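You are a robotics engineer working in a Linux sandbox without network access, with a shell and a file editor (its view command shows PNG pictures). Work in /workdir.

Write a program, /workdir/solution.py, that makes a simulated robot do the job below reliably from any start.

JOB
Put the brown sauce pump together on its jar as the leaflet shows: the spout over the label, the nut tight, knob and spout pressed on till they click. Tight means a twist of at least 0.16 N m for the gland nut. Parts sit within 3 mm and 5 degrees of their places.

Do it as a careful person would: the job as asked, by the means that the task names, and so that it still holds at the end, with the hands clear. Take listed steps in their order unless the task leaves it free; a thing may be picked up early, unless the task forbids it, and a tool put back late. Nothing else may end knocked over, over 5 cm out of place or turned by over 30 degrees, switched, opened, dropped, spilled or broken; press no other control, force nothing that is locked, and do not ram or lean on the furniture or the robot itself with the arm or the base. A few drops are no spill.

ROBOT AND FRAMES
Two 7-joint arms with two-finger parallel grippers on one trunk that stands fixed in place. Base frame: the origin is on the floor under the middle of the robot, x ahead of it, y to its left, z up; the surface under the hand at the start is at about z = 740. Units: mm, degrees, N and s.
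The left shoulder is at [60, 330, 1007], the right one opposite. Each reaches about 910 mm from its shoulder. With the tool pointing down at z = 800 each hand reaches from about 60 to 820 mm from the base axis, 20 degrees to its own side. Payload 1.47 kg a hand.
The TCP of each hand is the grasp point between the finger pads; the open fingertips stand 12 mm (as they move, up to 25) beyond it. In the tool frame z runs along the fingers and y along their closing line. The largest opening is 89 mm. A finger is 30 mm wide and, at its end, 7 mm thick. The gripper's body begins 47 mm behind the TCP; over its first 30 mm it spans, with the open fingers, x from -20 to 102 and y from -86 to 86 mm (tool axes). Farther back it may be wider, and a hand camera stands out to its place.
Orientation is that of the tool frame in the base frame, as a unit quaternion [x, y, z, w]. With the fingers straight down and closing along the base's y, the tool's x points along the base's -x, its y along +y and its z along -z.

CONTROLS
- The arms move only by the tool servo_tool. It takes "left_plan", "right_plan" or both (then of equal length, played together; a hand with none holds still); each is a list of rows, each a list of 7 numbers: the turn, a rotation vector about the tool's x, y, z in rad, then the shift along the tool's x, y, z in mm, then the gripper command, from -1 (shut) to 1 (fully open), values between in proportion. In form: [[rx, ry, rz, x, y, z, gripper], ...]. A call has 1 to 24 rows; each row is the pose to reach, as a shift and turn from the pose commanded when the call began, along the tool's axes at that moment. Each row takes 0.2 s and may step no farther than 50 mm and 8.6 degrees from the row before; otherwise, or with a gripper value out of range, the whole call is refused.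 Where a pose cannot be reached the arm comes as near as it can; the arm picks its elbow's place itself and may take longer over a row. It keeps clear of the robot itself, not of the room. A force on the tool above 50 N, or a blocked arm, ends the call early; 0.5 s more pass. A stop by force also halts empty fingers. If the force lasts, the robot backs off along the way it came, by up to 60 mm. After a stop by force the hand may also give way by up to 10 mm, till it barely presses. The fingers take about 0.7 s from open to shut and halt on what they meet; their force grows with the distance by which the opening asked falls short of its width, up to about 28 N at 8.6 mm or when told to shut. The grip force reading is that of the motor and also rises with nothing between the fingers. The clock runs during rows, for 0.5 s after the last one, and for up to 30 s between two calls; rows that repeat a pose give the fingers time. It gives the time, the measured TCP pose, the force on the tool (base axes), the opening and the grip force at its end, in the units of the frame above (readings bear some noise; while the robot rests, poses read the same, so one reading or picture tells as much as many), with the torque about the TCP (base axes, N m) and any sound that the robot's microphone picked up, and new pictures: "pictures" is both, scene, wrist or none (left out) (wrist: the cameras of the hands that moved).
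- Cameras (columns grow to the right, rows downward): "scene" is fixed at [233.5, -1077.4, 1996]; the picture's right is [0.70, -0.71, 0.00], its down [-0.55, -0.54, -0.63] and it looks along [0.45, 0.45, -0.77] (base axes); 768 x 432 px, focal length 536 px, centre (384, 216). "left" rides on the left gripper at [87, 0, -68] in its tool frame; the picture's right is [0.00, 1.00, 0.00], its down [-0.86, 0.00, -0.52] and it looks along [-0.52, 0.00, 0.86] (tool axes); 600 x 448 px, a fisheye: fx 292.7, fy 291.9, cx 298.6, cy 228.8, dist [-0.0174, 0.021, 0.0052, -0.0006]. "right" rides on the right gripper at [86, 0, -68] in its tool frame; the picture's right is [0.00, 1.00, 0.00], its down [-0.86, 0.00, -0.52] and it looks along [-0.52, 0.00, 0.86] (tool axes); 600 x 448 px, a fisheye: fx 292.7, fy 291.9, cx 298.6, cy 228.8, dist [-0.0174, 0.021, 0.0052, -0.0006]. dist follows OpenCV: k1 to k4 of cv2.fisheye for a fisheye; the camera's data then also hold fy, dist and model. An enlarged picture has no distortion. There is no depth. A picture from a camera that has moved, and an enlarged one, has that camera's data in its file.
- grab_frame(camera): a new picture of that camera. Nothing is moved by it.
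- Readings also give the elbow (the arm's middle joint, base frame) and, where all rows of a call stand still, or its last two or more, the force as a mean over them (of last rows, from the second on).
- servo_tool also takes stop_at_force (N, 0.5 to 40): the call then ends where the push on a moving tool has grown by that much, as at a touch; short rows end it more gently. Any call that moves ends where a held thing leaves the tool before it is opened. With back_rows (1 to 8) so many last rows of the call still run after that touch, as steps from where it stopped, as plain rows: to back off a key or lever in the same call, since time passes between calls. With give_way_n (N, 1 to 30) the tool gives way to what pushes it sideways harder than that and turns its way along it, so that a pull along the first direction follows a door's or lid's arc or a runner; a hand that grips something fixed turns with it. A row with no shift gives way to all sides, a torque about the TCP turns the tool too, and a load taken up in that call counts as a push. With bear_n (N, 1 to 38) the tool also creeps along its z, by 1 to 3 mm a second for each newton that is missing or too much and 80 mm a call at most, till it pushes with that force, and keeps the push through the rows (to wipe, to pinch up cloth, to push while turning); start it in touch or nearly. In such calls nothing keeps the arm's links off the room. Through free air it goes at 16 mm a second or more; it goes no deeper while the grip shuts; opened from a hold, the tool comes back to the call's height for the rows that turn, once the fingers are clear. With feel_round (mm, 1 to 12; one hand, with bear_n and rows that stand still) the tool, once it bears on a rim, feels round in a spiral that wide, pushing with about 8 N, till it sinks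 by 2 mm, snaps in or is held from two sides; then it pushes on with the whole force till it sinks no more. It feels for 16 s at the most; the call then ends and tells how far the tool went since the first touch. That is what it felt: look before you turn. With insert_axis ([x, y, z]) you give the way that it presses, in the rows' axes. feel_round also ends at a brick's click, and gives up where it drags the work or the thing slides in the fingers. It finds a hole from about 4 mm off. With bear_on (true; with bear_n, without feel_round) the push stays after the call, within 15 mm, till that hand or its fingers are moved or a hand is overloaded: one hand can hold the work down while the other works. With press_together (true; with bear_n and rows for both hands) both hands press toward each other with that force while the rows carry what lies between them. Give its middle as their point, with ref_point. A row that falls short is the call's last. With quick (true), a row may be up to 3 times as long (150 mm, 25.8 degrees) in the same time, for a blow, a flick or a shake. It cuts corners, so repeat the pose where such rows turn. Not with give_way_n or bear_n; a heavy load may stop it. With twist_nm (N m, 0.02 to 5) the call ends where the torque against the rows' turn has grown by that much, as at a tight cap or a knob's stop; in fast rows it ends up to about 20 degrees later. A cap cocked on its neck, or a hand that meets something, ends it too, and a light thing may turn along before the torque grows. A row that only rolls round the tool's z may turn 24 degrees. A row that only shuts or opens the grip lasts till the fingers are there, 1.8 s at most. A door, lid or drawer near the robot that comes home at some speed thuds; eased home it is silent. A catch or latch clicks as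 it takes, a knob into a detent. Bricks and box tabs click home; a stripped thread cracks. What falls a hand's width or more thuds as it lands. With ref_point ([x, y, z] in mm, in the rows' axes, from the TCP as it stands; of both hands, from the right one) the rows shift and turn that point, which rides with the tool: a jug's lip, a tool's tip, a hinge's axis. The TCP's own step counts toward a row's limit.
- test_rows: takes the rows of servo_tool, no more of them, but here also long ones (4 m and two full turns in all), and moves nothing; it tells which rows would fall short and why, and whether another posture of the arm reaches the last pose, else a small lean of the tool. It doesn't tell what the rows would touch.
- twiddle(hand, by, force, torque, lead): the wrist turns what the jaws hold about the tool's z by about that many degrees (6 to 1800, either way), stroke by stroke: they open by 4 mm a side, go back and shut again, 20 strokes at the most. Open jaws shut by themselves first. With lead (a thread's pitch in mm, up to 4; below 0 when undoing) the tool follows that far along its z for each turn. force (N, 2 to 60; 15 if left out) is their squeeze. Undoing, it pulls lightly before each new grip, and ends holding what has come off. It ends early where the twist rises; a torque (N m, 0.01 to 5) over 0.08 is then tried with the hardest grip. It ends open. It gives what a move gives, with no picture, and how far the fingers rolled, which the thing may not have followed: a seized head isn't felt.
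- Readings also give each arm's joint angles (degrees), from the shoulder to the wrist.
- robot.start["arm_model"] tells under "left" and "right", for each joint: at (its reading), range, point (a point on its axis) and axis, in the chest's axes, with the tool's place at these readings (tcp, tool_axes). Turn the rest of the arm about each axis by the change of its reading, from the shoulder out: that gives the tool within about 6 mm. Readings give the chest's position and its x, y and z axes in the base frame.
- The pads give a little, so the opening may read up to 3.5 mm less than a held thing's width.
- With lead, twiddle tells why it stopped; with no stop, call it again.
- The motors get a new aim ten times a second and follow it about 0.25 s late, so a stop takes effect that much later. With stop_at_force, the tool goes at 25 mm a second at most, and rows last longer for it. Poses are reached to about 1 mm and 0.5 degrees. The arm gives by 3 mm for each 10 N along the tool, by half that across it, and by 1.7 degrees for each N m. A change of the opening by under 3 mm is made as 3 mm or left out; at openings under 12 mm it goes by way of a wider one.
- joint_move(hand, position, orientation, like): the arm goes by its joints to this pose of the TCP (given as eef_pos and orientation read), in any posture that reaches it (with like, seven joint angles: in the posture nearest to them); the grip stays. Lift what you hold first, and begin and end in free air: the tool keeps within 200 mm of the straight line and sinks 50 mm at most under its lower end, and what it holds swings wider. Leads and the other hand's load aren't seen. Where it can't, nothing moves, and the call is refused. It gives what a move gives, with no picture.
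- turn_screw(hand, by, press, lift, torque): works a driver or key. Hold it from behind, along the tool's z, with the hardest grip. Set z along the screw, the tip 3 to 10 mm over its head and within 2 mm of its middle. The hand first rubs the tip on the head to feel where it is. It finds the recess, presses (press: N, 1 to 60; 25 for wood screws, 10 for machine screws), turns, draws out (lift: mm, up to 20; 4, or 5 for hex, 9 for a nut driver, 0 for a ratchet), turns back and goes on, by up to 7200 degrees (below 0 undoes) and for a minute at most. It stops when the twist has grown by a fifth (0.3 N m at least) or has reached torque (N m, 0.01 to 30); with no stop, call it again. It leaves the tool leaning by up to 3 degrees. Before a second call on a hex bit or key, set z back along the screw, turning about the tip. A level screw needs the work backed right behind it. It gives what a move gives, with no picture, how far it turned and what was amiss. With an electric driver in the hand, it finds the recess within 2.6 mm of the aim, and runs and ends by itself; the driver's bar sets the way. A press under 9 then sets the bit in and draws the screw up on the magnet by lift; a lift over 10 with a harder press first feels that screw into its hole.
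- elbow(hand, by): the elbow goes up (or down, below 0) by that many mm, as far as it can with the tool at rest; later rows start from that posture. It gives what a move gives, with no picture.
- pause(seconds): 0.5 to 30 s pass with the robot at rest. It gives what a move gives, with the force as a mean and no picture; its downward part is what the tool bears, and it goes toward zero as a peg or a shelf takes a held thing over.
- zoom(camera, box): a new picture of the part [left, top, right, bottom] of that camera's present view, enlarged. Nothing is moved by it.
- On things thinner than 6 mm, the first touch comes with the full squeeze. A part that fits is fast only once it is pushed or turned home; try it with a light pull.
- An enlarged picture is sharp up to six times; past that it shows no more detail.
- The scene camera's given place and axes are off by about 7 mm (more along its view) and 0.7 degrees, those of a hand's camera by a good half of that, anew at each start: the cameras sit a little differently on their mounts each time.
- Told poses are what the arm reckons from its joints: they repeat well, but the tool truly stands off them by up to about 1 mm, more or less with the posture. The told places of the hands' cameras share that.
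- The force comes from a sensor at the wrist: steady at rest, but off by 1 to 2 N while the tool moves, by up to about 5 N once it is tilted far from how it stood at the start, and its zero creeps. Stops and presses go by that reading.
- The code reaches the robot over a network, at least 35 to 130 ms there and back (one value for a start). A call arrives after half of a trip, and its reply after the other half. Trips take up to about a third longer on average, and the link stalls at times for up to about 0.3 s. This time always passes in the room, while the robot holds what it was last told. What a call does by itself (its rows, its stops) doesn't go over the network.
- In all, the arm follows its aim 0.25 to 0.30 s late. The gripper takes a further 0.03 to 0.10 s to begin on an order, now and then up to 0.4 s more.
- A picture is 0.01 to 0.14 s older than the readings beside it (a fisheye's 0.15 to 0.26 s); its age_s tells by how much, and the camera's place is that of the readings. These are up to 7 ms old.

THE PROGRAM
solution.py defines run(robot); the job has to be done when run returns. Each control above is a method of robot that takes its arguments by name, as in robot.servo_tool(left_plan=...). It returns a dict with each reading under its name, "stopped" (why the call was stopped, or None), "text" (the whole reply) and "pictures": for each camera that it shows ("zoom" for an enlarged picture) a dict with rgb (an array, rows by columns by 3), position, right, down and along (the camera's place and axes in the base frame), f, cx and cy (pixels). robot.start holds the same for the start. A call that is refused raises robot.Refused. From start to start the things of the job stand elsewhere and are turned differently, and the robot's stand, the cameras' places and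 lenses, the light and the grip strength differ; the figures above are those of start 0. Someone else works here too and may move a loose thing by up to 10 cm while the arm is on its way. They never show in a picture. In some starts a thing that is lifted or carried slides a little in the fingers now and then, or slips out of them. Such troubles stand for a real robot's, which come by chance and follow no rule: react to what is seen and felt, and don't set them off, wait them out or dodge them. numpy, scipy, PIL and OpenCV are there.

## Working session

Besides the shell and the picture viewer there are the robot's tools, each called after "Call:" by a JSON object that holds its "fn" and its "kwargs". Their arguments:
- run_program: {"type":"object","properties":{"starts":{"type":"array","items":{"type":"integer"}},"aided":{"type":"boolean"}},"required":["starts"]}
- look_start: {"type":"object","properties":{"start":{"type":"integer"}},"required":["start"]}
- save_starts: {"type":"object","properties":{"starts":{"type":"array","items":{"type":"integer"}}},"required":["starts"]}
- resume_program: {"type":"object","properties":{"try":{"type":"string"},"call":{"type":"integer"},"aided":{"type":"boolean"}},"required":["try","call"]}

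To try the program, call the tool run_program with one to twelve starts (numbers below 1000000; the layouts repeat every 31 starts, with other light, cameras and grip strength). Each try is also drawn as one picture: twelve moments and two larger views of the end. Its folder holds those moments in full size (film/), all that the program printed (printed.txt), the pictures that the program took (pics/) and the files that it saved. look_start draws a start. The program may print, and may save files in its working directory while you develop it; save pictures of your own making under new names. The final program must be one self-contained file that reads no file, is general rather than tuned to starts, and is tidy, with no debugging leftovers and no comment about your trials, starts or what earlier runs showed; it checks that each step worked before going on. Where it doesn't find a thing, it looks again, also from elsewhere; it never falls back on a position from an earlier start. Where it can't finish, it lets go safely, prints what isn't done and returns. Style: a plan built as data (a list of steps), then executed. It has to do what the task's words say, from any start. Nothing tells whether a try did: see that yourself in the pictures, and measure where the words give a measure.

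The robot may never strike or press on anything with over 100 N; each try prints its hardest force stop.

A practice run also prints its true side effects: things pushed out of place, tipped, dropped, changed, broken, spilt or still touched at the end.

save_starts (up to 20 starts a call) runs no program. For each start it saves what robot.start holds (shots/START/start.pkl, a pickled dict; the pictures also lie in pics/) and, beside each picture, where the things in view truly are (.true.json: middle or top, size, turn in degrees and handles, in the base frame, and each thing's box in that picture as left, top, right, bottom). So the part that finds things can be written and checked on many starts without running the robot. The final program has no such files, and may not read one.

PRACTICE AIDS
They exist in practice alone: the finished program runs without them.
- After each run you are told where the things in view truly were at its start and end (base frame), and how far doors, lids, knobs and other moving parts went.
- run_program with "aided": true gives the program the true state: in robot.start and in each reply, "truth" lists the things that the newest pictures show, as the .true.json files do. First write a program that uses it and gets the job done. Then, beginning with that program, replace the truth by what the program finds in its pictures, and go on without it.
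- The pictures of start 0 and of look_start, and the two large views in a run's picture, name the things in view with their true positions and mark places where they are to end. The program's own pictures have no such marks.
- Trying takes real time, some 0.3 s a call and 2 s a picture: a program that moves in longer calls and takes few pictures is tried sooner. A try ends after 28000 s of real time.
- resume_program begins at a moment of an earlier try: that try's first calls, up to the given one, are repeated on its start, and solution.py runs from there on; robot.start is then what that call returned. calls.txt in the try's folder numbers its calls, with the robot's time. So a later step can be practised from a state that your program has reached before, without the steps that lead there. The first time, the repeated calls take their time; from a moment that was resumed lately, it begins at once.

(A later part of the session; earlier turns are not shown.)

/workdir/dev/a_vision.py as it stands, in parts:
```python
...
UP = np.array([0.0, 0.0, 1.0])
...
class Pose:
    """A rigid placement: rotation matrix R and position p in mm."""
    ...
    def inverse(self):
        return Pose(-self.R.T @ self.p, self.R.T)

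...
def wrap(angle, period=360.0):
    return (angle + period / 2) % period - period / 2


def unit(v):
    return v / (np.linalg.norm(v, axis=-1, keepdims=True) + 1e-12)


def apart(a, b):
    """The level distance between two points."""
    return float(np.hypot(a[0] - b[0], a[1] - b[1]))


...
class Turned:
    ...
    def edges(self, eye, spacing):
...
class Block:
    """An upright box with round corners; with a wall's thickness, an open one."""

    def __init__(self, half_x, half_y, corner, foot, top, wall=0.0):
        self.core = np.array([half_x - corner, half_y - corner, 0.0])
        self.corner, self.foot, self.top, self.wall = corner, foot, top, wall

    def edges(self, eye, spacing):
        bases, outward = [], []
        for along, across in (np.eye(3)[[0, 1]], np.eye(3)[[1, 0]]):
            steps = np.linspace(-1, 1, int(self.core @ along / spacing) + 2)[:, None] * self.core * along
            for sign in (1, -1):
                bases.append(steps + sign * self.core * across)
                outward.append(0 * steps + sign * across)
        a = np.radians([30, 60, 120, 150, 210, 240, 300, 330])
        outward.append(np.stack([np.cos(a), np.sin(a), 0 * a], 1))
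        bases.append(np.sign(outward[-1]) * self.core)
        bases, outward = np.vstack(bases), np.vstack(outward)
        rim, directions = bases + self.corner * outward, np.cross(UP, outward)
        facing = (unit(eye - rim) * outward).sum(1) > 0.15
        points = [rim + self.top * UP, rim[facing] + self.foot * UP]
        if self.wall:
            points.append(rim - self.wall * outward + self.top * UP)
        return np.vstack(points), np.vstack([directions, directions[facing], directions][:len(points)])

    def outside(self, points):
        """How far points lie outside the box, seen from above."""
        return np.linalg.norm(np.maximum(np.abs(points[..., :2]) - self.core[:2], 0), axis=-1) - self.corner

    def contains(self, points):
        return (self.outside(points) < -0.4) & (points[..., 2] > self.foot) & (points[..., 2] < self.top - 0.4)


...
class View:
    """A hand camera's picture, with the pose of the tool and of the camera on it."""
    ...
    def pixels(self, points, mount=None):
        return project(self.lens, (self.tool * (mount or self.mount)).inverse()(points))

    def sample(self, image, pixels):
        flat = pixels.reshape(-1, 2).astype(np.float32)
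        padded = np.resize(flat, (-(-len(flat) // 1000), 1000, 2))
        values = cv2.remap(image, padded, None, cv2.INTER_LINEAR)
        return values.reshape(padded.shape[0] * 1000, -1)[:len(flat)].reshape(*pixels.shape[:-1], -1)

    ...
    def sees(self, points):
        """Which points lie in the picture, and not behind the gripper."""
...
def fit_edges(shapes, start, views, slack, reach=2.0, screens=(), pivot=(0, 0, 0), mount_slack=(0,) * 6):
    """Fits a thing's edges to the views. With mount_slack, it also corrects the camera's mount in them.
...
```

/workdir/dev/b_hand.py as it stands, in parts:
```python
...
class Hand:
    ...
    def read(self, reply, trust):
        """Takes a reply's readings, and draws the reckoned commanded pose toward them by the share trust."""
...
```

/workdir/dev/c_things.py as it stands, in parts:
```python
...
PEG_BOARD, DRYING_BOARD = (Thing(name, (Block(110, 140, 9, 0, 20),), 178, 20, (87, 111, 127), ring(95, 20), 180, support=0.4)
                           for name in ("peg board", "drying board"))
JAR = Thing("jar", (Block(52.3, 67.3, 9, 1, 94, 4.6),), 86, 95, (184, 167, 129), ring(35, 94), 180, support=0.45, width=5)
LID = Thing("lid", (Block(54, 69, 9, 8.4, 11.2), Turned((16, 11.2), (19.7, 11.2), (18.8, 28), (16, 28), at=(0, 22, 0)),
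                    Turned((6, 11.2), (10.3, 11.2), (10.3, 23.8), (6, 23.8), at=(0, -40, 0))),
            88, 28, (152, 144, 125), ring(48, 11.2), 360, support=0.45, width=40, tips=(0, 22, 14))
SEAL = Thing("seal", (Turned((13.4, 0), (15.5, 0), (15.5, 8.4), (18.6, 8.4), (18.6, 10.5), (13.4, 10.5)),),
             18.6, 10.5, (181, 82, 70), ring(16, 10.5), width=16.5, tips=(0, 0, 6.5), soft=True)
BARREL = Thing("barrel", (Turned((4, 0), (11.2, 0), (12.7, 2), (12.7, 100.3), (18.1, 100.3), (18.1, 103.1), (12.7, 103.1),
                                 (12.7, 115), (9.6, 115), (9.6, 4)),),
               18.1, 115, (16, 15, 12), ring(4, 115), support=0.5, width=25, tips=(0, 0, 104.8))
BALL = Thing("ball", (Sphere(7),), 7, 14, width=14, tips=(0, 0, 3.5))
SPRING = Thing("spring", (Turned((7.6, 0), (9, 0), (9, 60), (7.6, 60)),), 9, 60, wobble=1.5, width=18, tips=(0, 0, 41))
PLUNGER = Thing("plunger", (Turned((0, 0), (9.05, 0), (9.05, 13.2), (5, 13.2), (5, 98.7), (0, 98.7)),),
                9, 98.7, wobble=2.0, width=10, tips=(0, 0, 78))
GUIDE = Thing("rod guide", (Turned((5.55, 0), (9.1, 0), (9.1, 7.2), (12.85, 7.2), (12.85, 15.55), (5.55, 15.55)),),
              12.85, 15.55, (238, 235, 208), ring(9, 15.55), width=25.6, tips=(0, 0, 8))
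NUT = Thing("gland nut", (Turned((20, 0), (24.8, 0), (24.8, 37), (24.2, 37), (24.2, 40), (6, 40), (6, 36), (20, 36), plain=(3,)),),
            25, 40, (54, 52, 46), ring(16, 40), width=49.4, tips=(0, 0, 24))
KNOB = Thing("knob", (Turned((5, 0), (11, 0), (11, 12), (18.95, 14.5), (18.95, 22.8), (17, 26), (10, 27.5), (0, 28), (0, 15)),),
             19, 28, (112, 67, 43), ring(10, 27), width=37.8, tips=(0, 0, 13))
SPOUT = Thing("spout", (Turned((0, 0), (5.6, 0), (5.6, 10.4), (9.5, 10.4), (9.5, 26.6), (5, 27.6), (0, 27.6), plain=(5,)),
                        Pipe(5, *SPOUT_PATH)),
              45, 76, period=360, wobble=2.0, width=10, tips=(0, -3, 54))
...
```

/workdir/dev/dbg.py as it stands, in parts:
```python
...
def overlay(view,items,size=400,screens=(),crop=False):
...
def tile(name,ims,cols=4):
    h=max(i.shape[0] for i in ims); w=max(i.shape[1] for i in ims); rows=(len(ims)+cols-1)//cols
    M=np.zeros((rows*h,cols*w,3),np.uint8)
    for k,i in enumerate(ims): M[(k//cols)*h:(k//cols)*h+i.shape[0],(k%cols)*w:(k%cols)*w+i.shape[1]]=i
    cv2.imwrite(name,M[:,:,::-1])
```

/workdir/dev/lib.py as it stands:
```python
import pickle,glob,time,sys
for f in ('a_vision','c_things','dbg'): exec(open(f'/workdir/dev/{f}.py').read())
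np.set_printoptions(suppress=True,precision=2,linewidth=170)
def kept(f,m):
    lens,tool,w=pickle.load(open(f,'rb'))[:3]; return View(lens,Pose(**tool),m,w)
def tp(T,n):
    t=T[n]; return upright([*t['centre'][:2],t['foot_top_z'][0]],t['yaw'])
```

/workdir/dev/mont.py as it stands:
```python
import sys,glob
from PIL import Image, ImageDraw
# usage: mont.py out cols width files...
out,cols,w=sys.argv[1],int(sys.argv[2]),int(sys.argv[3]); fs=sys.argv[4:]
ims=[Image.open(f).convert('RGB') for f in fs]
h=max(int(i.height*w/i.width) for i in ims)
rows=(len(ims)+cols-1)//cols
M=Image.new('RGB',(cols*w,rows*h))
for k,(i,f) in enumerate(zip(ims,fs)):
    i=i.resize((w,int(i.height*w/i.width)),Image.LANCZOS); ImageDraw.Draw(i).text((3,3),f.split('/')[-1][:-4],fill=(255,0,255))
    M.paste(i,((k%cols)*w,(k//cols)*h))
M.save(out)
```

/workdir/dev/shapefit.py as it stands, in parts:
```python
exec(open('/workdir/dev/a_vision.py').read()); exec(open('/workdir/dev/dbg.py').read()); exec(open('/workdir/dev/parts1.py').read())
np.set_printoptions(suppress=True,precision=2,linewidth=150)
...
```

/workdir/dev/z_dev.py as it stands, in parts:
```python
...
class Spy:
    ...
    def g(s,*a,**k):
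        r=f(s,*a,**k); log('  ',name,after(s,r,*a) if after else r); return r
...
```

```bash
cd /workdir/runs/020_start0; cut -c1-260 log.txt | head -90
```

```text
[0 #0] == look over the table
[6 #6]    sweep drying board 200 2.2s [('0.47', [607.0, 398.0, 740.0], -93)] TRUE [602.0, 392.0] z[740.0, 768.0] yaw -92.0 tilt 0
[6 #6]    sweep peg board 200 2.2s [('0.52', [585.0, -133.0, 740.0], -75)] TRUE [581.0, -130.0] z[740.0, 782.0] yaw -76.0 tilt 0
[6 #6]    sweep jar 200 3.9s [('0.46', [572.0, 143.0, 740.0], 135)] TRUE [571.0, 136.0] z[740.0, 835.0] yaw 135.0 tilt 0
[6 #6]    sweep jar 200 3.8s [('0.50', [577.0, 133.0, 740.0], 135)] TRUE [571.0, 136.0] z[740.0, 835.0] yaw 135.0 tilt 0
[6 #6]    sweep barrel 230 0.7s [('0.25', [454.0, 408.0, 740.0], 0)] TRUE [448.0, 404.0] z[740.0, 855.0] yaw 165.0 tilt 0
[6 #7] == true the left camera
[25 #11]    v1 recognise barrel sup 0.77 n 334 p [451.1 409.3 740. ] yaw -0.0 d [-0. -0.  0.] [0. 0. 0.] TRUE [448.0, 404.0] z[740.0, 855.0] yaw 165.0 tilt 0
[25 #11]    v1 recognise barrel sup 0.24 n 335 p [454.2 410.  740. ] yaw -0.0 d [ 0.  -0.4  0. ] [0. 0. 0.] TRUE [448.0, 404.0] z[740.0, 855.0] yaw 165.0 tilt 0
[41 #26]    v2 true_camera barrel sup 0.87 n 1676 p [448.1 404.6 740. ] yaw -0.0 d [0. 0. 0.] [0. 0. 0.] TRUE [448.0, 404.0] z[740.0, 855.0] yaw 165.0 tilt 0
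[41 #27] == true the right camera
[52 #32]    v3 recognise guide sup 0.99 n 117 p [ 488.8 -157.3  760. ] yaw -75.0 d [-0.3  0.2  0. ] [0. 0. 0.] TRUE [484.0, -154.0] z[760.0, 776.0] yaw -76.0 tilt 0
[52 #32]    v3 recognise guide sup 0.46 n 117 p [ 491.1 -158.1  760. ] yaw -75.0 d [-1.   0.4  0. ] [0. 0. 0.] TRUE [484.0, -154.0] z[760.0, 776.0] yaw -76.0 tilt 0
[68 #47]    v4 true_camera guide sup 0.97 n 607 p [ 483.9 -154.1  760. ] yaw -75.0 d [-0.1 -0.1  0. ] [0. 0. 0.] TRUE [484.0, -154.0] z[760.0, 776.0] yaw -76.0 tilt 0
[68 #48]   WORLD nut [545.0, -87.0] z[760.0, 800.0] yaw -76.0 tilt 0 -> [551.0, -178.0] z[760.0, 800.0] yaw -76.0 tilt 0
[68 #48] == stand the jar ready
[80 #53]    v5 recognise jar sup 0.83 n 296 p [571.4 136.1 740. ] yaw 135.0 d [-0.8 -0.2  0. ] [ 0.  0. -0.] TRUE [571.0, 136.0] z[740.0, 835.0] yaw 135.0 tilt 0
[80 #53]    v5 recognise jar sup 0.57 n 296 p [568.3 139.3 740. ] yaw 134.9 d [ 0.6 -0.1  0. ] [ 0.   0.  -0.1] TRUE [571.0, 136.0] z[740.0, 835.0] yaw 135.0 tilt 0
[83 #56]    v6 recognise jar sup 0.79 n 270 p [571.3 136.2 740. ] yaw 135.0 d [-0.1  0.1  0. ] [ 0.  0. -0.] TRUE [571.0, 136.0] z[740.0, 835.0] yaw 135.0 tilt 0
[83 #56]    v6 recognise jar sup 0.58 n 265 p [574.4 133.2 740. ] yaw 134.7 d [-1.5  0.1  0. ] [ 0.   0.  -0.3] TRUE [571.0, 136.0] z[740.0, 835.0] yaw 135.0 tilt 0
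[90 #58]      . servo_tool {'stop_at_force': 5} p [525.2, 90.3, 832.2] F [-0.6, 0.4, 0.5] Tz 0.01 w 29.6 |  []
[92 #60]    close_on left jar w 5.2 yaw 135 lean 0 reach 194 err [-0.6  0.   0. ] F [-2.8  0.3  1.9]
[99 #62]    let_go foot [395.9  35.7 740.3] F [ 2.1  2.2 -3.2]
[102 #64]    slide_jar [array([483.2,  85.5, 740. ]), array([395.,  35., 740.])] [np.float64(-44.97927958202567)]
[109 #68]    v7 recognise jar sup 0.82 n 296 p [394.5  36.3 740.3] yaw 91.0 d [0.1 0.6 0. ] [ 0.  -0.   0.5] TRUE [395.0, 36.0] z[740.0, 835.0] yaw 91.0 tilt 0
[109 #68]    v7 recognise jar sup 0.74 n 296 p [399.3  36.4 740.3] yaw 91.0 d [ 0.4 -0.8  0. ] [ 0.  -0.   0.4] TRUE [395.0, 36.0] z[740.0, 835.0] yaw 91.0 tilt 0
[113 #71]    shows_label False
[116 #74]    v8 recognise jar sup 0.69 n 268 p [394.9  36.3 740.3] yaw -88.9 d [ 0.3 -0.   0. ] [0.  0.  0.1] TRUE [395.0, 36.0] z[740.0, 835.0] yaw 91.0 tilt 0
[116 #74]    v8 recognise jar sup 0.66 n 264 p [399.5  36.4 740.3] yaw -88.9 d [-1.   0.1  0. ] [0.  0.  0.1] TRUE [395.0, 36.0] z[740.0, 835.0] yaw 91.0 tilt 0
[127 #77]      . servo_tool {'stop_at_force': 5} p [459.8, 37.3, 831.6] F [0.6, 0.2, -0.2] Tz 0.0 w 29.6 |  []
[130 #80]    close_on right jar w 4.8 yaw -269 lean 0 reach 174 err [ 0.1 -0.1  0.4] F [0.5 0.2 0.1]
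[160 #86]      . servo_tool {} p [439.6, -13.0, 830.5] F [-2.5, 0.2, -5.4] Tz 0.18 w 5.2 |  ['right hand out of reach, approached as far as the arm can: row 10 (row 10: joint 1, 7 at its end (1 is at the shoulder); short by 2.0 mm and 5.0 degrees)']
[160 #86]    let_go foot [382.4  19.2 740.5] F [-2.5  0.2 -5.4]
[163 #88]    slide_jar [array([395.,  35., 740.])] [np.float64(178.99841217738629), np.float64(-181.00158782261371)]
[173 #92]    v9 recognise jar sup 0.72 n 266 p [381.8  18.8 740.5] yaw -119.3 d [ 0.9 -0.4  0. ] [ 0.  -0.   0.2] TRUE [383.0, 19.0] z[740.0, 835.0] yaw 60.0 tilt 0
[173 #92]    v9 recognise jar sup 0.76 n 256 p [385.8  16.5 740.5] yaw -119.3 d [0.4 0.4 0. ] [ 0.  -0.   0.2] TRUE [383.0, 19.0] z[740.0, 835.0] yaw 60.0 tilt 0
[180 #96]    v10 recognise jar sup 0.68 n 280 p [383.3  18.5 740.5] yaw -119.9 d [0.5 0.5 0. ] [-0.   0.  -0.6] TRUE [383.0, 19.0] z[740.0, 835.0] yaw 60.0 tilt 0
[180 #96]    v10 recognise jar sup 0.51 n 279 p [387.2  16.4 740.5] yaw -120.1 d [-0.1 -0.1  0. ] [ 0.   0.  -0.7] TRUE [383.0, 19.0] z[740.0, 835.0] yaw 60.0 tilt 0
[188 #98]      . servo_tool {'stop_at_force': 5} p [358.7, -25.0, 832.8] F [-0.7, 0.3, 0.7] Tz 0.01 w 30.8 |  []
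[190 #100]    close_on left jar w 4.8 yaw 150 lean 0 reach 252 err [-0.3 -0.5  0.3] F [-0.1  0.3  0.5]
[195 #101]    let_go foot [397.   34.9 740.3] F [ 1.  -0.2  0.2]
[197 #103]    slide_jar [array([360.4,  70.8, 740.2]), array([395.,  35., 740.])] [np.float64(29.319737702875983)]
[207 #107]    v11 recognise jar sup 0.84 n 270 p [395.7  34.8 740.3] yaw -90.3 d [ 0.3 -0.1  0. ] [-0.  -0.   0.4] TRUE [397.0, 36.0] z[740.0, 835.0] yaw 89.0 tilt 0
[207 #107]    v11 recognise jar sup 0.75 n 262 p [400.4  34.8 740.3] yaw -90.3 d [-1.  -0.2  0. ] [0.  0.  0.4] TRUE [397.0, 36.0] z[740.0, 835.0] yaw 89.0 tilt 0
[210 #110]    shows_label False
[218 #114]    v12 recognise jar sup 0.68 n 268 p [397.1  35.6 740.3] yaw -90.7 d [-0.1 -0.7  0. ] [ 0.   0.  -0.4] TRUE [397.0, 36.0] z[740.0, 835.0] yaw 89.0 tilt 0
[218 #114]    v12 recognise jar sup 0.51 n 261 p [402.1  35.6 740.3] yaw -90.6 d [0.4 0.8 0. ] [0.  0.  1.7] TRUE [397.0, 36.0] z[740.0, 835.0] yaw 89.0 tilt 0
[229 #117]      . servo_tool {'stop_at_force': 5} p [462.4, 35.2, 832.1] F [0.2, -0.2, 0.1] Tz 0.0 w 30.8 |  []
[231 #119]    close_on left jar w 4.8 yaw 269 lean 0 reach 218 err [-0.1 -0.1 -0.5] F [-0.3  0.   0. ]
[240 #121]    let_go foot [396.6  35.3 740.6] F [ 1.9  1.9 -1.4]
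[242 #123]    slide_jar [array([395.,  35., 740.])] [np.float64(180.2528337522657), np.float64(-179.7471662477343)]
[242 #123] !! SETBACK the jar does not stand with its label to the front
[242 #124]   WORLD jar [571.0, 136.0] z[740.0, 835.0] yaw 135.0 tilt 0 -> [396.0, 36.0] z[740.0, 835.0] yaw -90.0 tilt 0
[242 #124]   WORLD seal [467.0, -86.0] z[760.0, 771.0] yaw -76.0 tilt 0 -> [529.0, -176.0] z[760.0, 771.0] yaw -68.0 tilt 0
[242 #124]   WORLD spring [594.0, -183.0] z[760.0, 820.0] yaw -76.0 tilt 0 -> [668.0, -254.0] z[760.0, 820.0] yaw -68.0 tilt 0
[242 #124]   WORLD plunger [682.0, -162.0] z[746.0, 845.0] yaw -76.0 tilt 0 -> [752.0, -220.0] z[746.0, 845.0] yaw -68.0 tilt 0
[242 #124]   WORLD guide [484.0, -154.0] z[760.0, 776.0] yaw -76.0 tilt 0 -> [554.0, -241.0] z[760.0, 776.0] yaw -68.0 tilt 0
[242 #124]   WORLD nut [551.0, -178.0] z[760.0, 800.0] yaw -76.0 tilt 0 -> [623.0, -254.0] z[760.0, 800.0] yaw -68.0 tilt 0
[242 #124]   WORLD knob [505.0, -219.0] z[760.0, 788.0] yaw -76.0 tilt 0 -> [585.0, -301.0] z[760.0, 788.0] yaw -68.0 tilt 0
[242 #124]   WORLD spout [630.0, -61.0] z[739.0, 829.0] yaw -76.0 tilt 9 -> [686.0, -129.0] z[739.0, 829.0] yaw -67.0 tilt 9
[242 #124]   WORLD peg [581.0, -130.0] z[740.0, 782.0] yaw -76.0 tilt 0 -> [648.0, -203.0] z[740.0, 782.0] yaw -68.0 tilt 0
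[242 #124] == stand the jar ready
[250 #128]    v13 recognise jar sup 0.84 n 269 p [395.8  36.8 740.6] yaw 90.6 d [ 0.6 -0.   0. ] [-0.   0.   0.6] TRUE [396.0, 36.0] z[740.0, 835.0] yaw -90.0 tilt 0
[250 #128]    v13 recognise jar sup 0.68 n 263 p [400.5  36.8 740.6] yaw 90.6 d [-0.6  0.   0. ] [-0.  -0.   0.6] TRUE [396.0, 36.0] z[740.0, 835.0] yaw -90.0 tilt 0
[253 #131]    shows_label True
[253 #132] == lay the lid on the jar
[261 #136]    v14 recognise lid sup 0.78 n 486 p [646.8 371.1 760. ] yaw -92.3 d [-0.8 -0.1  0. ] [0.  0.  0.7] TRUE [647.0, 371.0] z[760.0, 788.0] yaw -92.0 tilt 0
[261 #136]    v14 recognise lid sup 0.36 n 486 p [646.7 369.1 760. ] yaw -94.9 d [0.7 2.4 0. ] [0.  0.  2.1] TRUE [647.0, 371.0] z[760.0, 788.0] yaw -92.0 tilt 0
[265 #138]      . servo_tool {'stop_at_force': 5} p [668.6, 370.4, 799.7] F [-0.2, 0.4, 0.3] Tz 0.01 w 56.0 |  []
[268 #140]    close_on left lid w 39.6 yaw 20 lean 0 reach 110 err [ 0.1  0.3 -0.6] F [-0.9 -0.4  0. ]
[274 #144]    v15 see_held lid sup 0.64 n 420 p [20.2  8.1 38.4] yaw 112.0 d [-0.4 -0.3  0.6] [-0.  -1.7 -0.4] TRUE [395.0, 148.0] z[880.0, 908.0] yaw -89.0 tilt 0
[274 #144]    v15 see_held lid sup 0.82 n 418 p [20.5  8.2 38.8] yaw 112.1 d [-0.1 -0.2  1. ] [-0.  -0.1 -0.3] TRUE [395.0, 148.0] z[880.0, 908.0] yaw -89.0 tilt 0
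[274 #144]    v15 see_held lid sup 0.82 n 418 p [20.5  8.2 38.8] yaw 112.1 d [-0.1 -0.2 -3. ] [-0.  -0.1 -0.3] TRUE [395.0, 148.0] z[880.0, 908.0] yaw -89.0 tilt 0
[274 #144]    v15 see_held lid sup 0.41 n 417 p [21.5  7.7 42.5] yaw 112.6 d [ 0.9 -0.6 -3.3] [0.  3.4 0.2] TRUE [395.0, 148.0] z[880.0, 908.0] yaw -89.0 tilt 0
[275 #146]    v16 recognise jar sup 0.59 n 211 p [396.2  37.5 740.6] yaw -90.0 d [0.4 0.7 0. ] [ 0.   0.  -0.6] TRUE [396.0, 36.0] z[740.0, 835.0] yaw -90.0 tilt 0
[275 #146]    v16 recognise jar sup 0.55 n 212 p [401.2  37.5 740.6] yaw -90.2 d [ 0.9 -0.8  0. ] [ 0.   0.  -0.7] TRUE [396.0, 36.0] z[740.0, 835.0] yaw -90.0 tilt 0
[285 #155]      . servo_tool {'stop_at_force': 3} p [418.2, 37.8, 873.1] F [0.0, 0.8, -1.5] Tz 0.0 w 39.6 | stopped in row 6 (left hand): the force on the tool changed by as much as was asked; the commanded pose now li []
[291 #161]      . servo_tool {'stop_at_force': 3} p [419.0, 37.8, 872.5] F [-0.3, 0.3, -1.8] Tz 0.0 w 39.6 | stopped in row 6 (left hand): the force on the tool changed by as much as was asked; the commanded pose now li []
[295 #165]      . servo_tool {'stop_at_force': 3} p [417.6, 37.8, 873.0] F [-0.3, 0.4, -1.7] Tz 0.0 w 39.6 | stopped in row 5 (left hand): the force on the tool changed by as much as was asked; the commanded pose now li []
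[300 #169]      . servo_tool {'stop_at_force': 3} p [418.4, 37.6, 872.6] F [-0.3, -0.2, -2.0] Tz 0.01 w 39.6 | stopped in row 6 (left hand): the force on the tool changed by as much as was asked; the commanded pose now li []
[308 #178]      . servo_tool {'stop_at_force': 3} p [417.6, 37.9, 872.5] F [-0.1, 0.4, -1.9] Tz 0.01 w 39.6 | stopped in row 6 (left hand): the force on the tool changed by as much as was asked; the commanded pose now li []
[312 #182]      . servo_tool {'stop_at_force': 3} p [419.1, 38.1, 872.7] F [-0.1, 0.1, -1.6] Tz 0.0 w 39.6 | stopped in row 6 (left hand): the force on the tool changed by as much as was asked; the commanded pose now li []
[316 #185]      . servo_tool {'stop_at_force': 3} p [417.4, 37.7, 872.6] F [0.0, 0.4, -2.3] Tz 0.01 w 39.6 | stopped in row 6 (left hand): the force on the tool changed by as much as was asked; the commanded pose now li []
[322 #191]      . servo_tool {'stop_at_force': 3} p [419.4, 37.4, 872.7] F [-0.5, 0.2, -1.8] Tz 0.0 w 39.6 | stopped in row 6 (left hand): the force on the tool changed by as much as was asked; the commanded pose now li []
[330 #200]      . servo_tool {'stop_at_force': 3} p [417.2, 37.8, 872.9] F [-0.2, 0.4, -1.5] Tz 0.01 w 39.6 | stopped in row 6 (left hand): the force on the tool changed by as much as was asked; the commanded pose now li []
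[339 #209]      . servo_tool {'stop_at_force': 3} p [419.6, 37.5, 872.9] F [-0.2, 0.4, -2.0] Tz 0.01 w 39.6 | stopped in row 6 (left hand): the force on the tool changed by as much as was asked; the commanded pose now li []
[348 #218]      . servo_tool {'stop_at_force': 3} p [416.9, 38.2, 873.0] F [-0.5, 0.6, -2.2] Tz 0.01 w 39.6 | stopped in row 6 (left hand): the force on the tool changed by as much as was asked; the commanded pose now li []
[356 #227]      . servo_tool {'stop_at_force': 3} p [419.8, 38.1, 872.9] F [-0.3, 0.9, -2.1] Tz 0.01 w 39.6 | stopped in row 6 (left hand): the force on the tool changed by as much as was asked; the commanded pose now li []
[360 #231]      . servo_tool {'stop_at_force': 3} p [416.4, 37.4, 873.1] F [-0.4, 0.4, -1.7] Tz 0.01 w 39.2 | stopped in row 6 (left hand): the force on the tool changed by as much as was asked; the commanded pose now li []
[364 #234]      . servo_tool {'stop_at_force': 3} p [419.9, 38.2, 873.0] F [-0.6, 0.3, -2.1] Tz 0.01 w 39.2 | stopped in row 6 (left hand): the force on the tool changed by as much as was asked; the commanded pose now li []
```

```bash
cd /workdir/runs/020_start0; cut -c1-200 log.txt | tail -32 | grep -v servo_tool; python3 ../../dev/mont.py /tmp/m.png 3 500 v015*.jpg v016*.jpg v017*.jpg v018*.jpg pics/13[01]_zoom.png pics/*11[01]_zoom.png; ls pics | head -50 | tr '\n' ' '; sed -n 75,90p calls.txt
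```

```text
[388 #259] !! SETBACK the lid does not go in
[388 #260]   WORLD lid [647.0, 371.0] z[760.0, 788.0] yaw -92.0 tilt 0 -> [395.0, 37.0] z[838.0, 867.0] yaw -89.0 tilt 0
[388 #260] == lay the lid on the jar
[391 #263]    v17 see_held lid sup 0.83 n 415 p [20.4  7.7 38.8] yaw 111.0 d [-0.1 -0.4  0.1] [-0.  -0.2 -1.1] TRUE [396.0, 147.0] z[880.0, 909.0] yaw -89.0 tilt 0
[391 #263]    v17 see_held lid sup 0.83 n 415 p [20.5  7.7 38.7] yaw 111.0 d [-0.  -0.4 -0. ] [-0.  -0.2 -1.1] TRUE [396.0, 147.0] z[880.0, 909.0] yaw -89.0 tilt 0
[391 #263]    v17 see_held lid sup 0.82 n 415 p [20.5  7.7 38.7] yaw 111.0 d [-0.  -0.4 -4. ] [-0.  -0.2 -1.1] TRUE [396.0, 147.0] z[880.0, 909.0] yaw -89.0 tilt 0
[391 #263]    v17 see_held lid sup 0.40 n 415 p [21.5  7.3 42.5] yaw 111.6 d [ 1.  -0.9 -4.3] [ 0.   3.4 -0.6] TRUE [396.0, 147.0] z[880.0, 909.0] yaw -89.0 tilt 0
[392 #265]    v18 recognise jar sup 0.59 n 210 p [396.4  37.5 740.6] yaw -90.0 d [0.2 0.1 0. ] [0. 0. 0.] TRUE [396.0, 36.0] z[740.0, 835.0] yaw -90.0 tilt 0
[392 #265]    v18 recognise jar sup 0.39 n 254 p [396.4  33.1 740.6] yaw -90.0 d [-1.3  0.2  0. ] [ 0.  0. -0.] TRUE [396.0, 36.0] z[740.0, 835.0] yaw -90.0 tilt 0
[490 #361] !! SETBACK the lid does not go in
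[490 #362]   WORLD lid [395.0, 37.0] z[838.0, 867.0] yaw -89.0 tilt 0 -> [395.0, 37.0] z[832.0, 869.0] yaw -85.0 tilt 4
[490 #362] END
000_left.json 000_left.png 000_right.json 000_right.png 000_scene.json 000_scene.png 003_left.json 003_left.png 007_right.json 007_right.png 008_scene.json 008_scene.png 013_zoom.json 013_zoom.png 016_zoom.json 016_zoom.png 020_zoom.json 020_zoom.png 023_zoom.json 023_zoom.png 027_zoom.json 027_zoom.png 030_zoom.json 030_zoom.png 031_scene.json 031_scene.png 037_zoom.json 037_zoom.png 041_zoom.json 041_zoom.png 044_zoom.json 044_zoom.png 048_zoom.json 048_zoom.png 052_zoom.json 052_zoom.png 055_zoom.json 055_zoom.png 056_scene.json 056_scene.png 063_zoom.json 063_zoom.png 066_zoom.json 066_zoom.png 081_zoom.json 081_zoom.png 085_zoom.json 085_zoom.png 088_zoom.json 088_zoom.png 75 121.6 s servo_tool
76 124.4 s servo_tool
77 127.2 s servo_tool
78 128.1 s servo_tool
79 128.9 s servo_tool
80 130.1 s servo_tool
81 135.6 s servo_tool
82 141.0 s servo_tool
83 146.4 s servo_tool
84 151.9 s servo_tool
85 157.3 s servo_tool
86 159.9 s servo_tool
87 161.8 s servo_tool
88 163.0 s servo_tool
89 168.5 s servo_tool
90 171.7 s servo_toolTraceback (most recent call last):
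  File "/workdir/runs/020_start0/../../dev/mont.py", line 5, in <module>
    ims=[Image.open(f).convert('RGB') for f in fs]
         ~~~~~~~~~~^^^
    fp = builtins.open(filename, "rb")
FileNotFoundError: [Errno 2] No such file or directory: 'pics/*11[01]_zoom.png'
```

View /tmp/m.png

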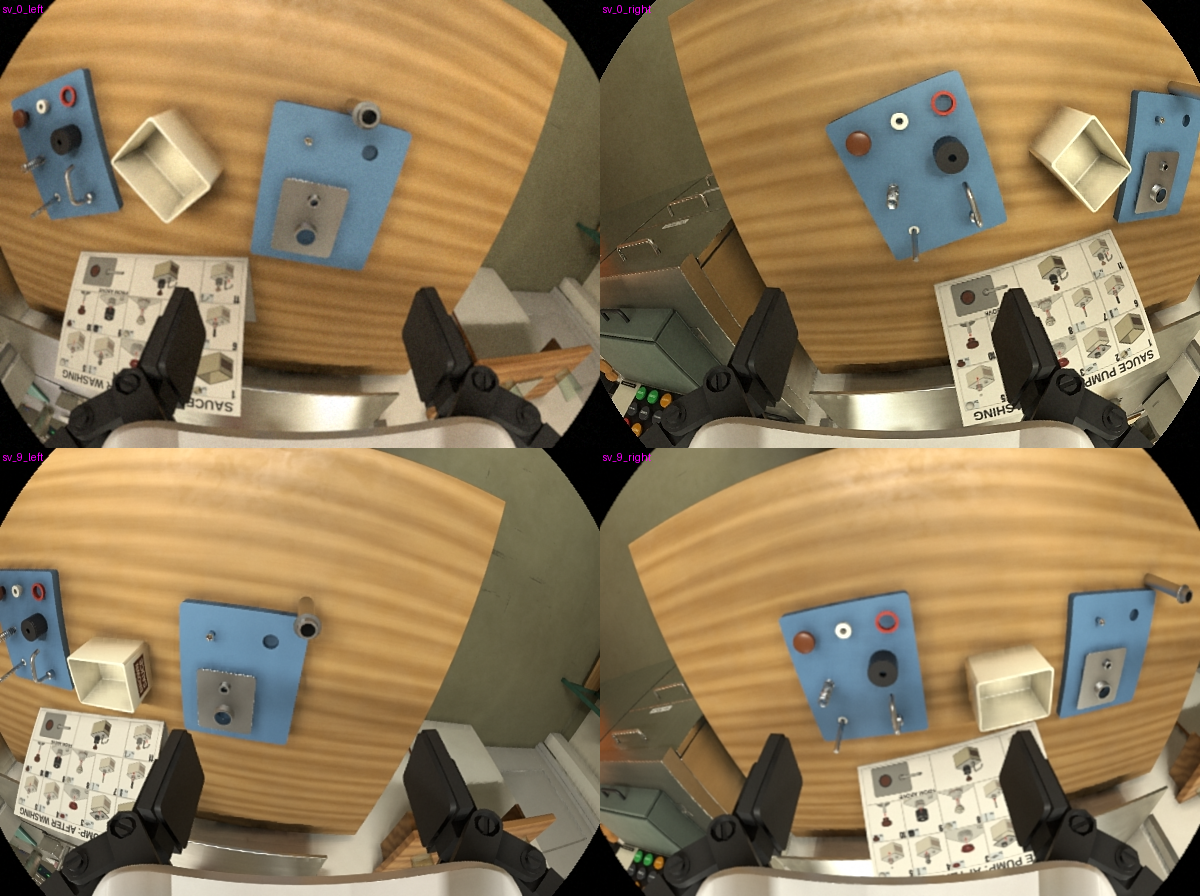

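```bash
cd /workdir/runs/020_start0; ls pics/*zoom.png | tr '\n' ' '; Z=($(ls pics/*zoom.png)); python3 ../../dev/mont.py /tmp/m.png 3 480 v015*.jpg v016*.jpg v018*.jpg ${Z[15]} ${Z[20]} ${Z[23]}
```

```text
pics/013_zoom.png pics/016_zoom.png pics/020_zoom.png pics/023_zoom.png pics/027_zoom.png pics/030_zoom.png pics/037_zoom.png pics/041_zoom.png pics/044_zoom.png pics/048_zoom.png pics/052_zoom.png pics/055_zoom.png pics/063_zoom.png pics/066_zoom.png pics/081_zoom.png pics/085_zoom.png pics/088_zoom.png pics/112_zoom.png pics/117_zoom.png pics/130_zoom.png pics/133_zoom.png pics/138_zoom.png pics/154_zoom.png pics/157_zoom.png pics/162_zoom.png pics/171_zoom.png pics/173_zoom.png pics/297_zoom.png pics/299_zoom.png 
```

View /tmp/m.png

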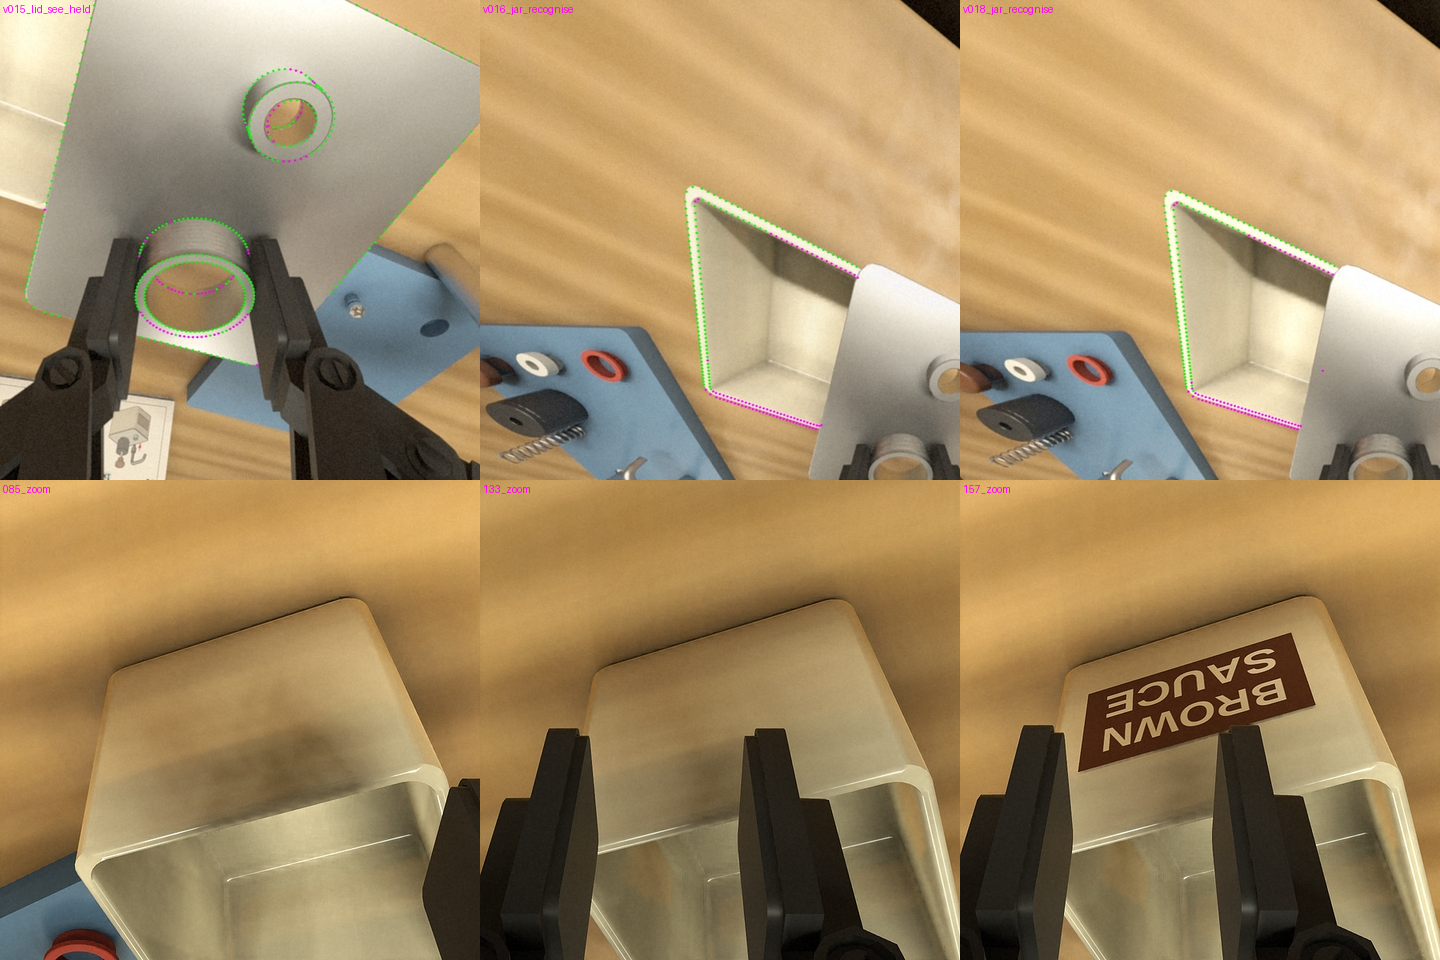

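```bash
cd /workdir/runs/020_start0; python3 - <<'EOF'
import cv2,numpy as np
a=cv2.imread('pics/063_zoom.png'); b=cv2.imread('pics/154_zoom.png'); print(a.shape)
c=cv2.resize(cv2.imread('v005_jar_recognise.jpg'),a.shape[1::-1]); d=cv2.resize(cv2.imread('v013_jar_recognise.jpg'),a.shape[1::-1])
m=np.vstack([np.hstack([a,b]),np.hstack([c,d])]); cv2.imwrite('/tmp/m.png',cv2.resize(m,(1400,1400),interpolation=cv2.INTER_AREA))
EOF
```

```text
(600, 600, 3)
```

View /tmp/m.png

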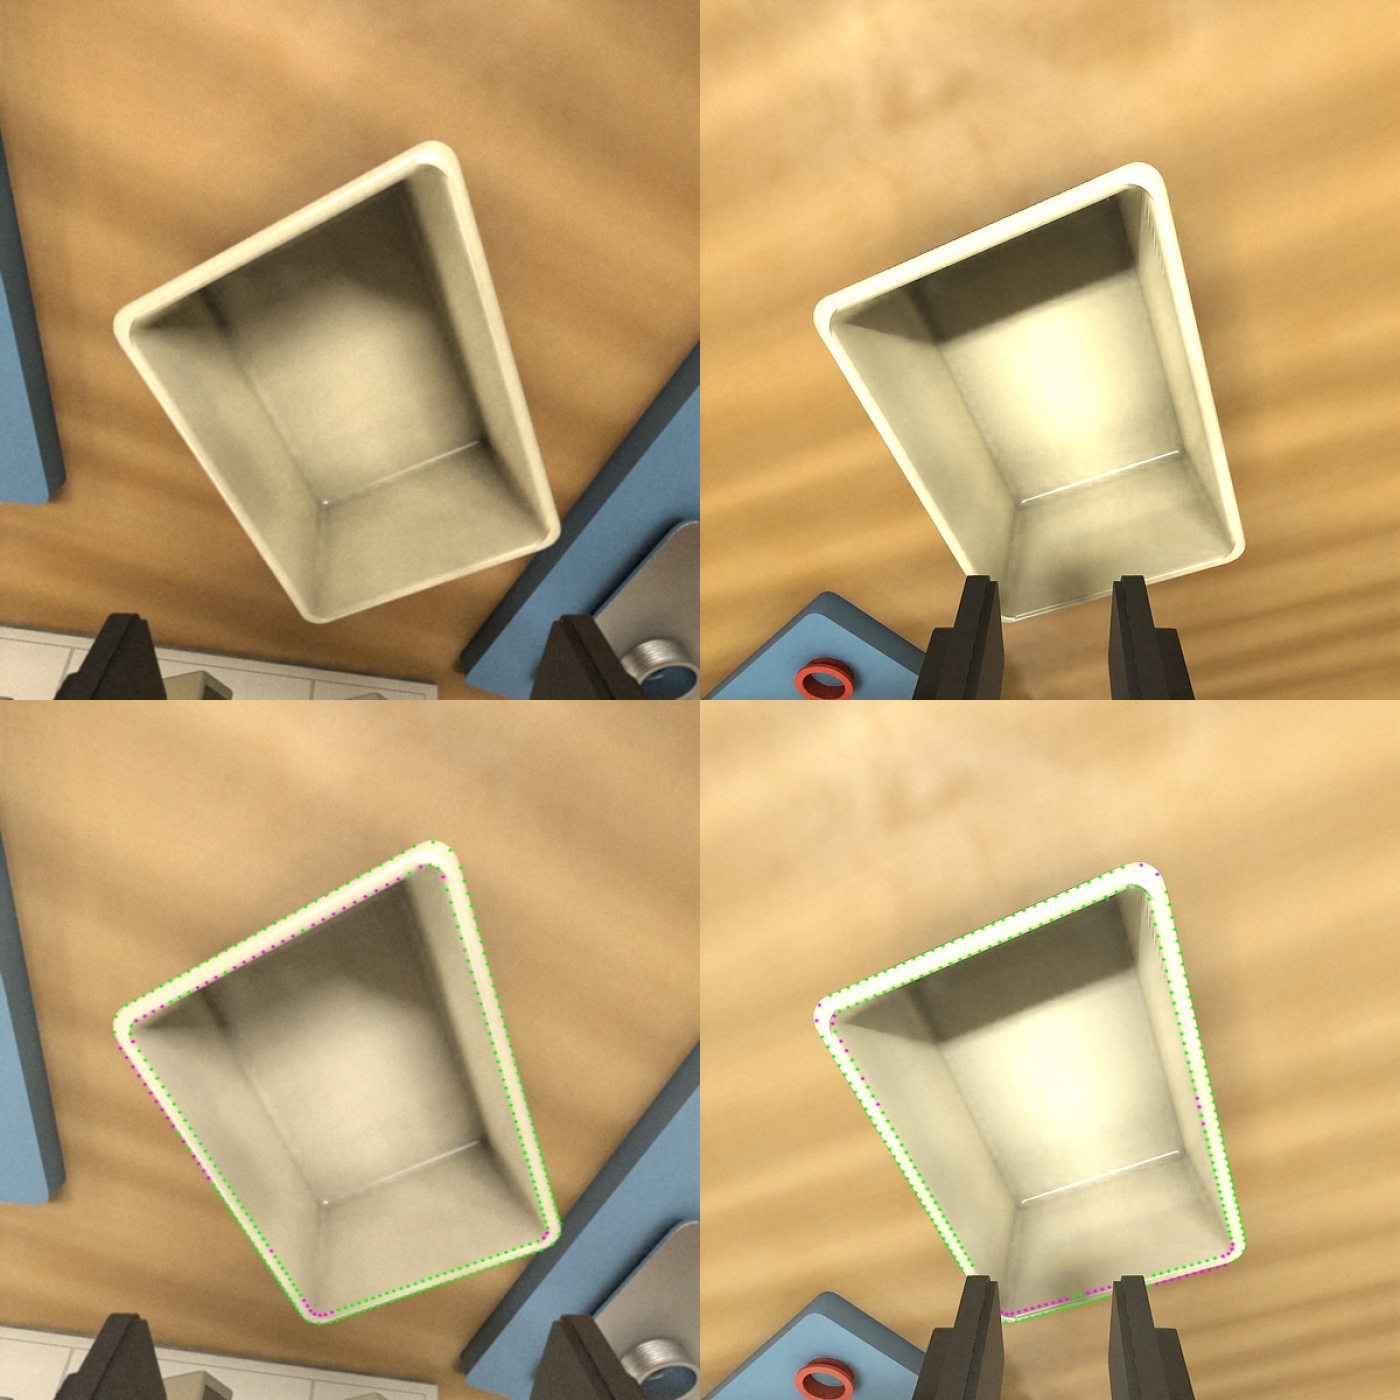

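```bash
cd /workdir; python3 - <<'EOF'
s=open('dev/a_vision.py').read()
a=s.index("        points = [rim + self.top * UP, rim[facing]"); b=s.index("    def outside")
s=s[:a]+'''        edges = [(rim[facing] + self.foot * UP, directions[facing])]
        if self.wall:
            bead = rim - self.wall / 2 * outward + (self.top - self.wall / 2) * UP
            sideways = unit(np.cross(directions, eye - bead))
            for flank in (sideways, -sideways):
                shown = flank[:, 2] > -0.3
                edges.append(((bead + self.wall / 2 * flank)[shown], directions[shown]))
        else:
            edges.append((rim + self.top * UP, directions))
        return (np.vstack(v) for v in zip(*edges))

'''+s[b:]
s=s.replace('''with a wall's thickness, an open one."""''','''with a wall's thickness, an open one with a round rim."""''')
s=s.replace("(points[..., 2] < self.top - 0.4)","(points[..., 2] < self.top - 0.4 - 2 * self.wall)")
open('dev/a_vision.py','w').write(s)
EOF
cat >> dev/lib.py <<'EOF'
ALL=[JAR,LID,SEAL,BARREL,BALL,SPRING,PLUNGER,GUIDE,NUT,KNOB,SPOUT,PEG_BOARD,DRYING_BOARD]
TH=dict(zip('jar lid seal barrel ball spring plunger guide nut knob spout peg drying'.split(),ALL))
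def loadv(f):
    vs,n,start,screens,T=pickle.load(open(f,'rb'))
    return [View(l,Pose(**t),Pose(**m),w) for l,t,m,w in vs],n,Pose(**start),[(TH[k].shapes,Pose(**p)) for k,p in screens],T
EOF
cat > dev/t5.py <<'EOF'
exec(open('/workdir/dev/lib.py').read())
data=[]
for f in sorted(glob.glob('/workdir/runs/020_start0/v*_jar_*.pkl')):
    (v,),n,st,sc,T=loadv(f); data.append((v,tp(T,'jar'),sc))
for s in (0,4,5,9,10,14):
    D=f'/workdir/runs/019_start{s}/'; T=pickle.load(open(D+'T.pkl','rb')); m=Pose(**pickle.load(open(D+'cal.pkl','rb'))[0]); data.append((kept(D+'left_jar.pkl',m),tp(T,'jar'),[]))
def ev(p,show=False):
    sh=(Block(p[0],p[1],p[2],1,p[3],p[4]),); fs=[fit_edges(sh,P,[v],[2,2,0,0,0,2],1.6,sc) for v,P,sc in data]
    if show:
        for f,(v,P,sc) in zip(fs,data): print('%.2f'%f.support,f.count,(f.pose.p-P.p)[:2],'%.1f'%wrap(f.pose.yaw-P.yaw))
        tile('/tmp/m.png',[overlay(v,[(sh,f.pose)],450,sc) for f,(v,P,sc) in list(zip(fs,data))[::2]][:9],3)
    return np.mean([f.support for f in fs]),np.sqrt(np.mean([apart(f.pose.p,P.p)**2 for f,(v,P,sc) in zip(fs,data)]))
for p in ([52.5,67.5,9,95,5],[52.5,67.5,8,95,5],[52.5,67.5,9,95,4],[52.5,67.5,9,95.5,5],[52.5,67.5,9,94.5,5],[52.2,67.2,9,95,5],[52.8,67.8,9,95,5],[52.5,67.5,9,95,4.5]): print(p,ev(p))
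ev([52.5,67.5,9,95,5],True)
EOF
python3 dev/t5.py
```

```text
[52.5, 67.5, 9, 95, 5] (np.float64(0.6462255334222808), np.float64(0.7854935940879377))
[52.5, 67.5, 8, 95, 5] (np.float64(0.6474716055181555), np.float64(0.7970428209374073))
[52.5, 67.5, 9, 95, 4] (np.float64(0.6455804322012413), np.float64(0.9013954144666777))
[52.5, 67.5, 9, 95.5, 5] (np.float64(0.658857205842423), np.float64(0.8409496226832724))
[52.5, 67.5, 9, 94.5, 5] (np.float64(0.644802175966004), np.float64(0.7855903458842791))
[52.2, 67.2, 9, 95, 5] (np.float64(0.6315460958287814), np.float64(0.7079716680407968))
[52.8, 67.8, 9, 95, 5] (np.float64(0.6452142146261532), np.float64(0.8988115824611208))
[52.5, 67.5, 9, 95, 4.5] (np.float64(0.6829454088508465), np.float64(0.8129583358412944))
0.81 227 [0.51 0.22] -0.1
0.79 211 [0.38 0.34] -0.1
0.67 227 [-0.28  0.29] -0.0
0.53 212 [-0.28  0.32] 0.1
0.58 212 [-0.67 -0.18] 0.6
0.72 218 [ 0.83 -0.29] 0.1
0.62 212 [-1.21 -0.29] 0.8
0.66 211 [ 0.33 -0.79] 0.3
0.56 212 [-0.54  0.01] 0.6
0.73 144 [0.29 0.82] -0.1
0.73 144 [0.51 0.89] -0.1
0.81 227 [0.44 0.56] -0.2
0.69 223 [0.93 0.01] 0.1
0.48 183 [ 0.37 -0.11] 0.6
0.56 189 [0.33 0.78] -0.3
0.51 227 [-0.03  1.11] -0.6
0.54 196 [-0.39 -0.54] 0.4
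```

```bash
cd /workdir; cat > dev/t6.py <<'EOF'
exec(open('/workdir/dev/t5.py').read().split('def ev')[0])
# per wall: profile of edge strength against offset (mm, at z=94) -> list peaks
rows=[]
for v,P,sc in data[:9]+data[11:]:
    f=fit_edges((Block(52.3,67.3,9,1,94.5,4.6),),P,[v],[2,2,0,0,0,2],1.6,sc); Q=f.pose; o=''
    for out,half,L in (([1,0,0],52.5,50),([-1,0,0],52.5,50),([0,1,0],67.5,38),([0,-1,0],67.5,38)):
        out=np.array(out,float); al=np.cross(UP,out); t=np.linspace(-L,L,40)[:,None,None]; d=np.arange(-9,4,0.05)
        pts=Q(t*al+(half+d)[None,:,None]*out+95*UP); ok=v.sees(pts).all(1)
        if ok.sum()<10: continue
        prof=np.sqrt(v.sample(v.rgb.astype(np.float32),v.pixels(pts[ok]))).mean(0); g=np.linalg.norm(np.gradient(cv2.GaussianBlur(prof,(1,0),0,sigmaY=3),axis=0),axis=1)
        pk=[i for i in range(1,len(g)-1) if g[i]>g[i-1] and g[i]>=g[i+1] and g[i]>0.3*g.max()]
        e=Q.inverse()(v.eye); ang=np.degrees(np.arctan2(half-e@out,e[2]-95))
        o+=f' | {ang:3.0f}: '+','.join('%.1f(%.0f)'%(d[i],g[i]*100) for i in pk)
    print(o)
EOF
python3 dev/t6.py
```

```text
 |  12: -4.8(14),-0.7(34) |  26: -0.7(32) |   1: -4.9(60),0.2(49) |  42: -1.8(29)
 |  10: -4.8(15),-0.6(33) |  28: -0.9(31) |   1: -4.8(59),-3.9(18),0.3(49) |  42: -1.7(26)
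 |  10: -0.6(60) |  28: -0.1(53) |   0: -5.1(110),-0.1(74) |  42: -3.9(18),-3.0(18),-0.6(44)
 |  10: -0.6(56) |  28: 0.0(55) |  -0: -5.2(108),-0.1(75) |  42: -3.6(20),-2.7(17),-0.3(44)
 |  22: 0.2(44) |  16: -5.3(18),-0.9(46) |  -2: -4.7(119) |  43: -4.3(18),-3.4(16),-2.3(21),-1.3(27)
 |  36: -1.5(28) |  -2: -4.7(43),1.0(20) |  10: -5.0(20),-0.7(41) |  36: -1.2(32)
 |  10: -0.7(58) |  27: -0.1(50) |   0: -5.2(105),-0.1(77) |  42: -3.8(18),-2.9(15),-1.9(12),-0.6(30)
 |  29: -5.5(12),-1.3(31) |   9: -5.1(14),-0.6(39) |   1: -5.3(65),-0.2(51) |  42: -5.4(12),-4.3(7),-1.9(21)
 |  28: -4.5(15),-0.1(48) |  10: -0.6(59) |  41: -3.8(18),-2.9(16),-1.8(11),-0.8(29) |   1: -5.1(104),-0.1(82)
 |  10: -4.6(15),-0.6(38) |  28: -1.0(33) |   1: -5.1(61),-4.2(18),-0.0(54) |  42: -1.8(32)
 |  19: -4.7(15),-1.0(41) |  24: -0.5(47) | -11: -4.3(75) |  50: -3.5(7),-2.4(11)
 |  21: -4.9(11),-1.1(34) |  19: -1.0(60) | -11: -4.3(65) |  48: -5.3(6),-3.6(12)
 | -23: -3.8(68),-1.1(25),-0.5(25) |  49: -3.9(8),-3.0(18),-2.2(8) |  26: -1.1(49) |  23: -4.8(22),-1.1(50)
 |  41: -2.7(54) | -10: -4.3(83) |  15: -5.0(24),-1.2(54) |  32: -2.7(22),-2.1(22),-1.3(51)
 |  -5: -4.5(79) |  39: -3.9(51) |  28: -3.3(41) |  23: -4.9(22),-1.1(56)
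```

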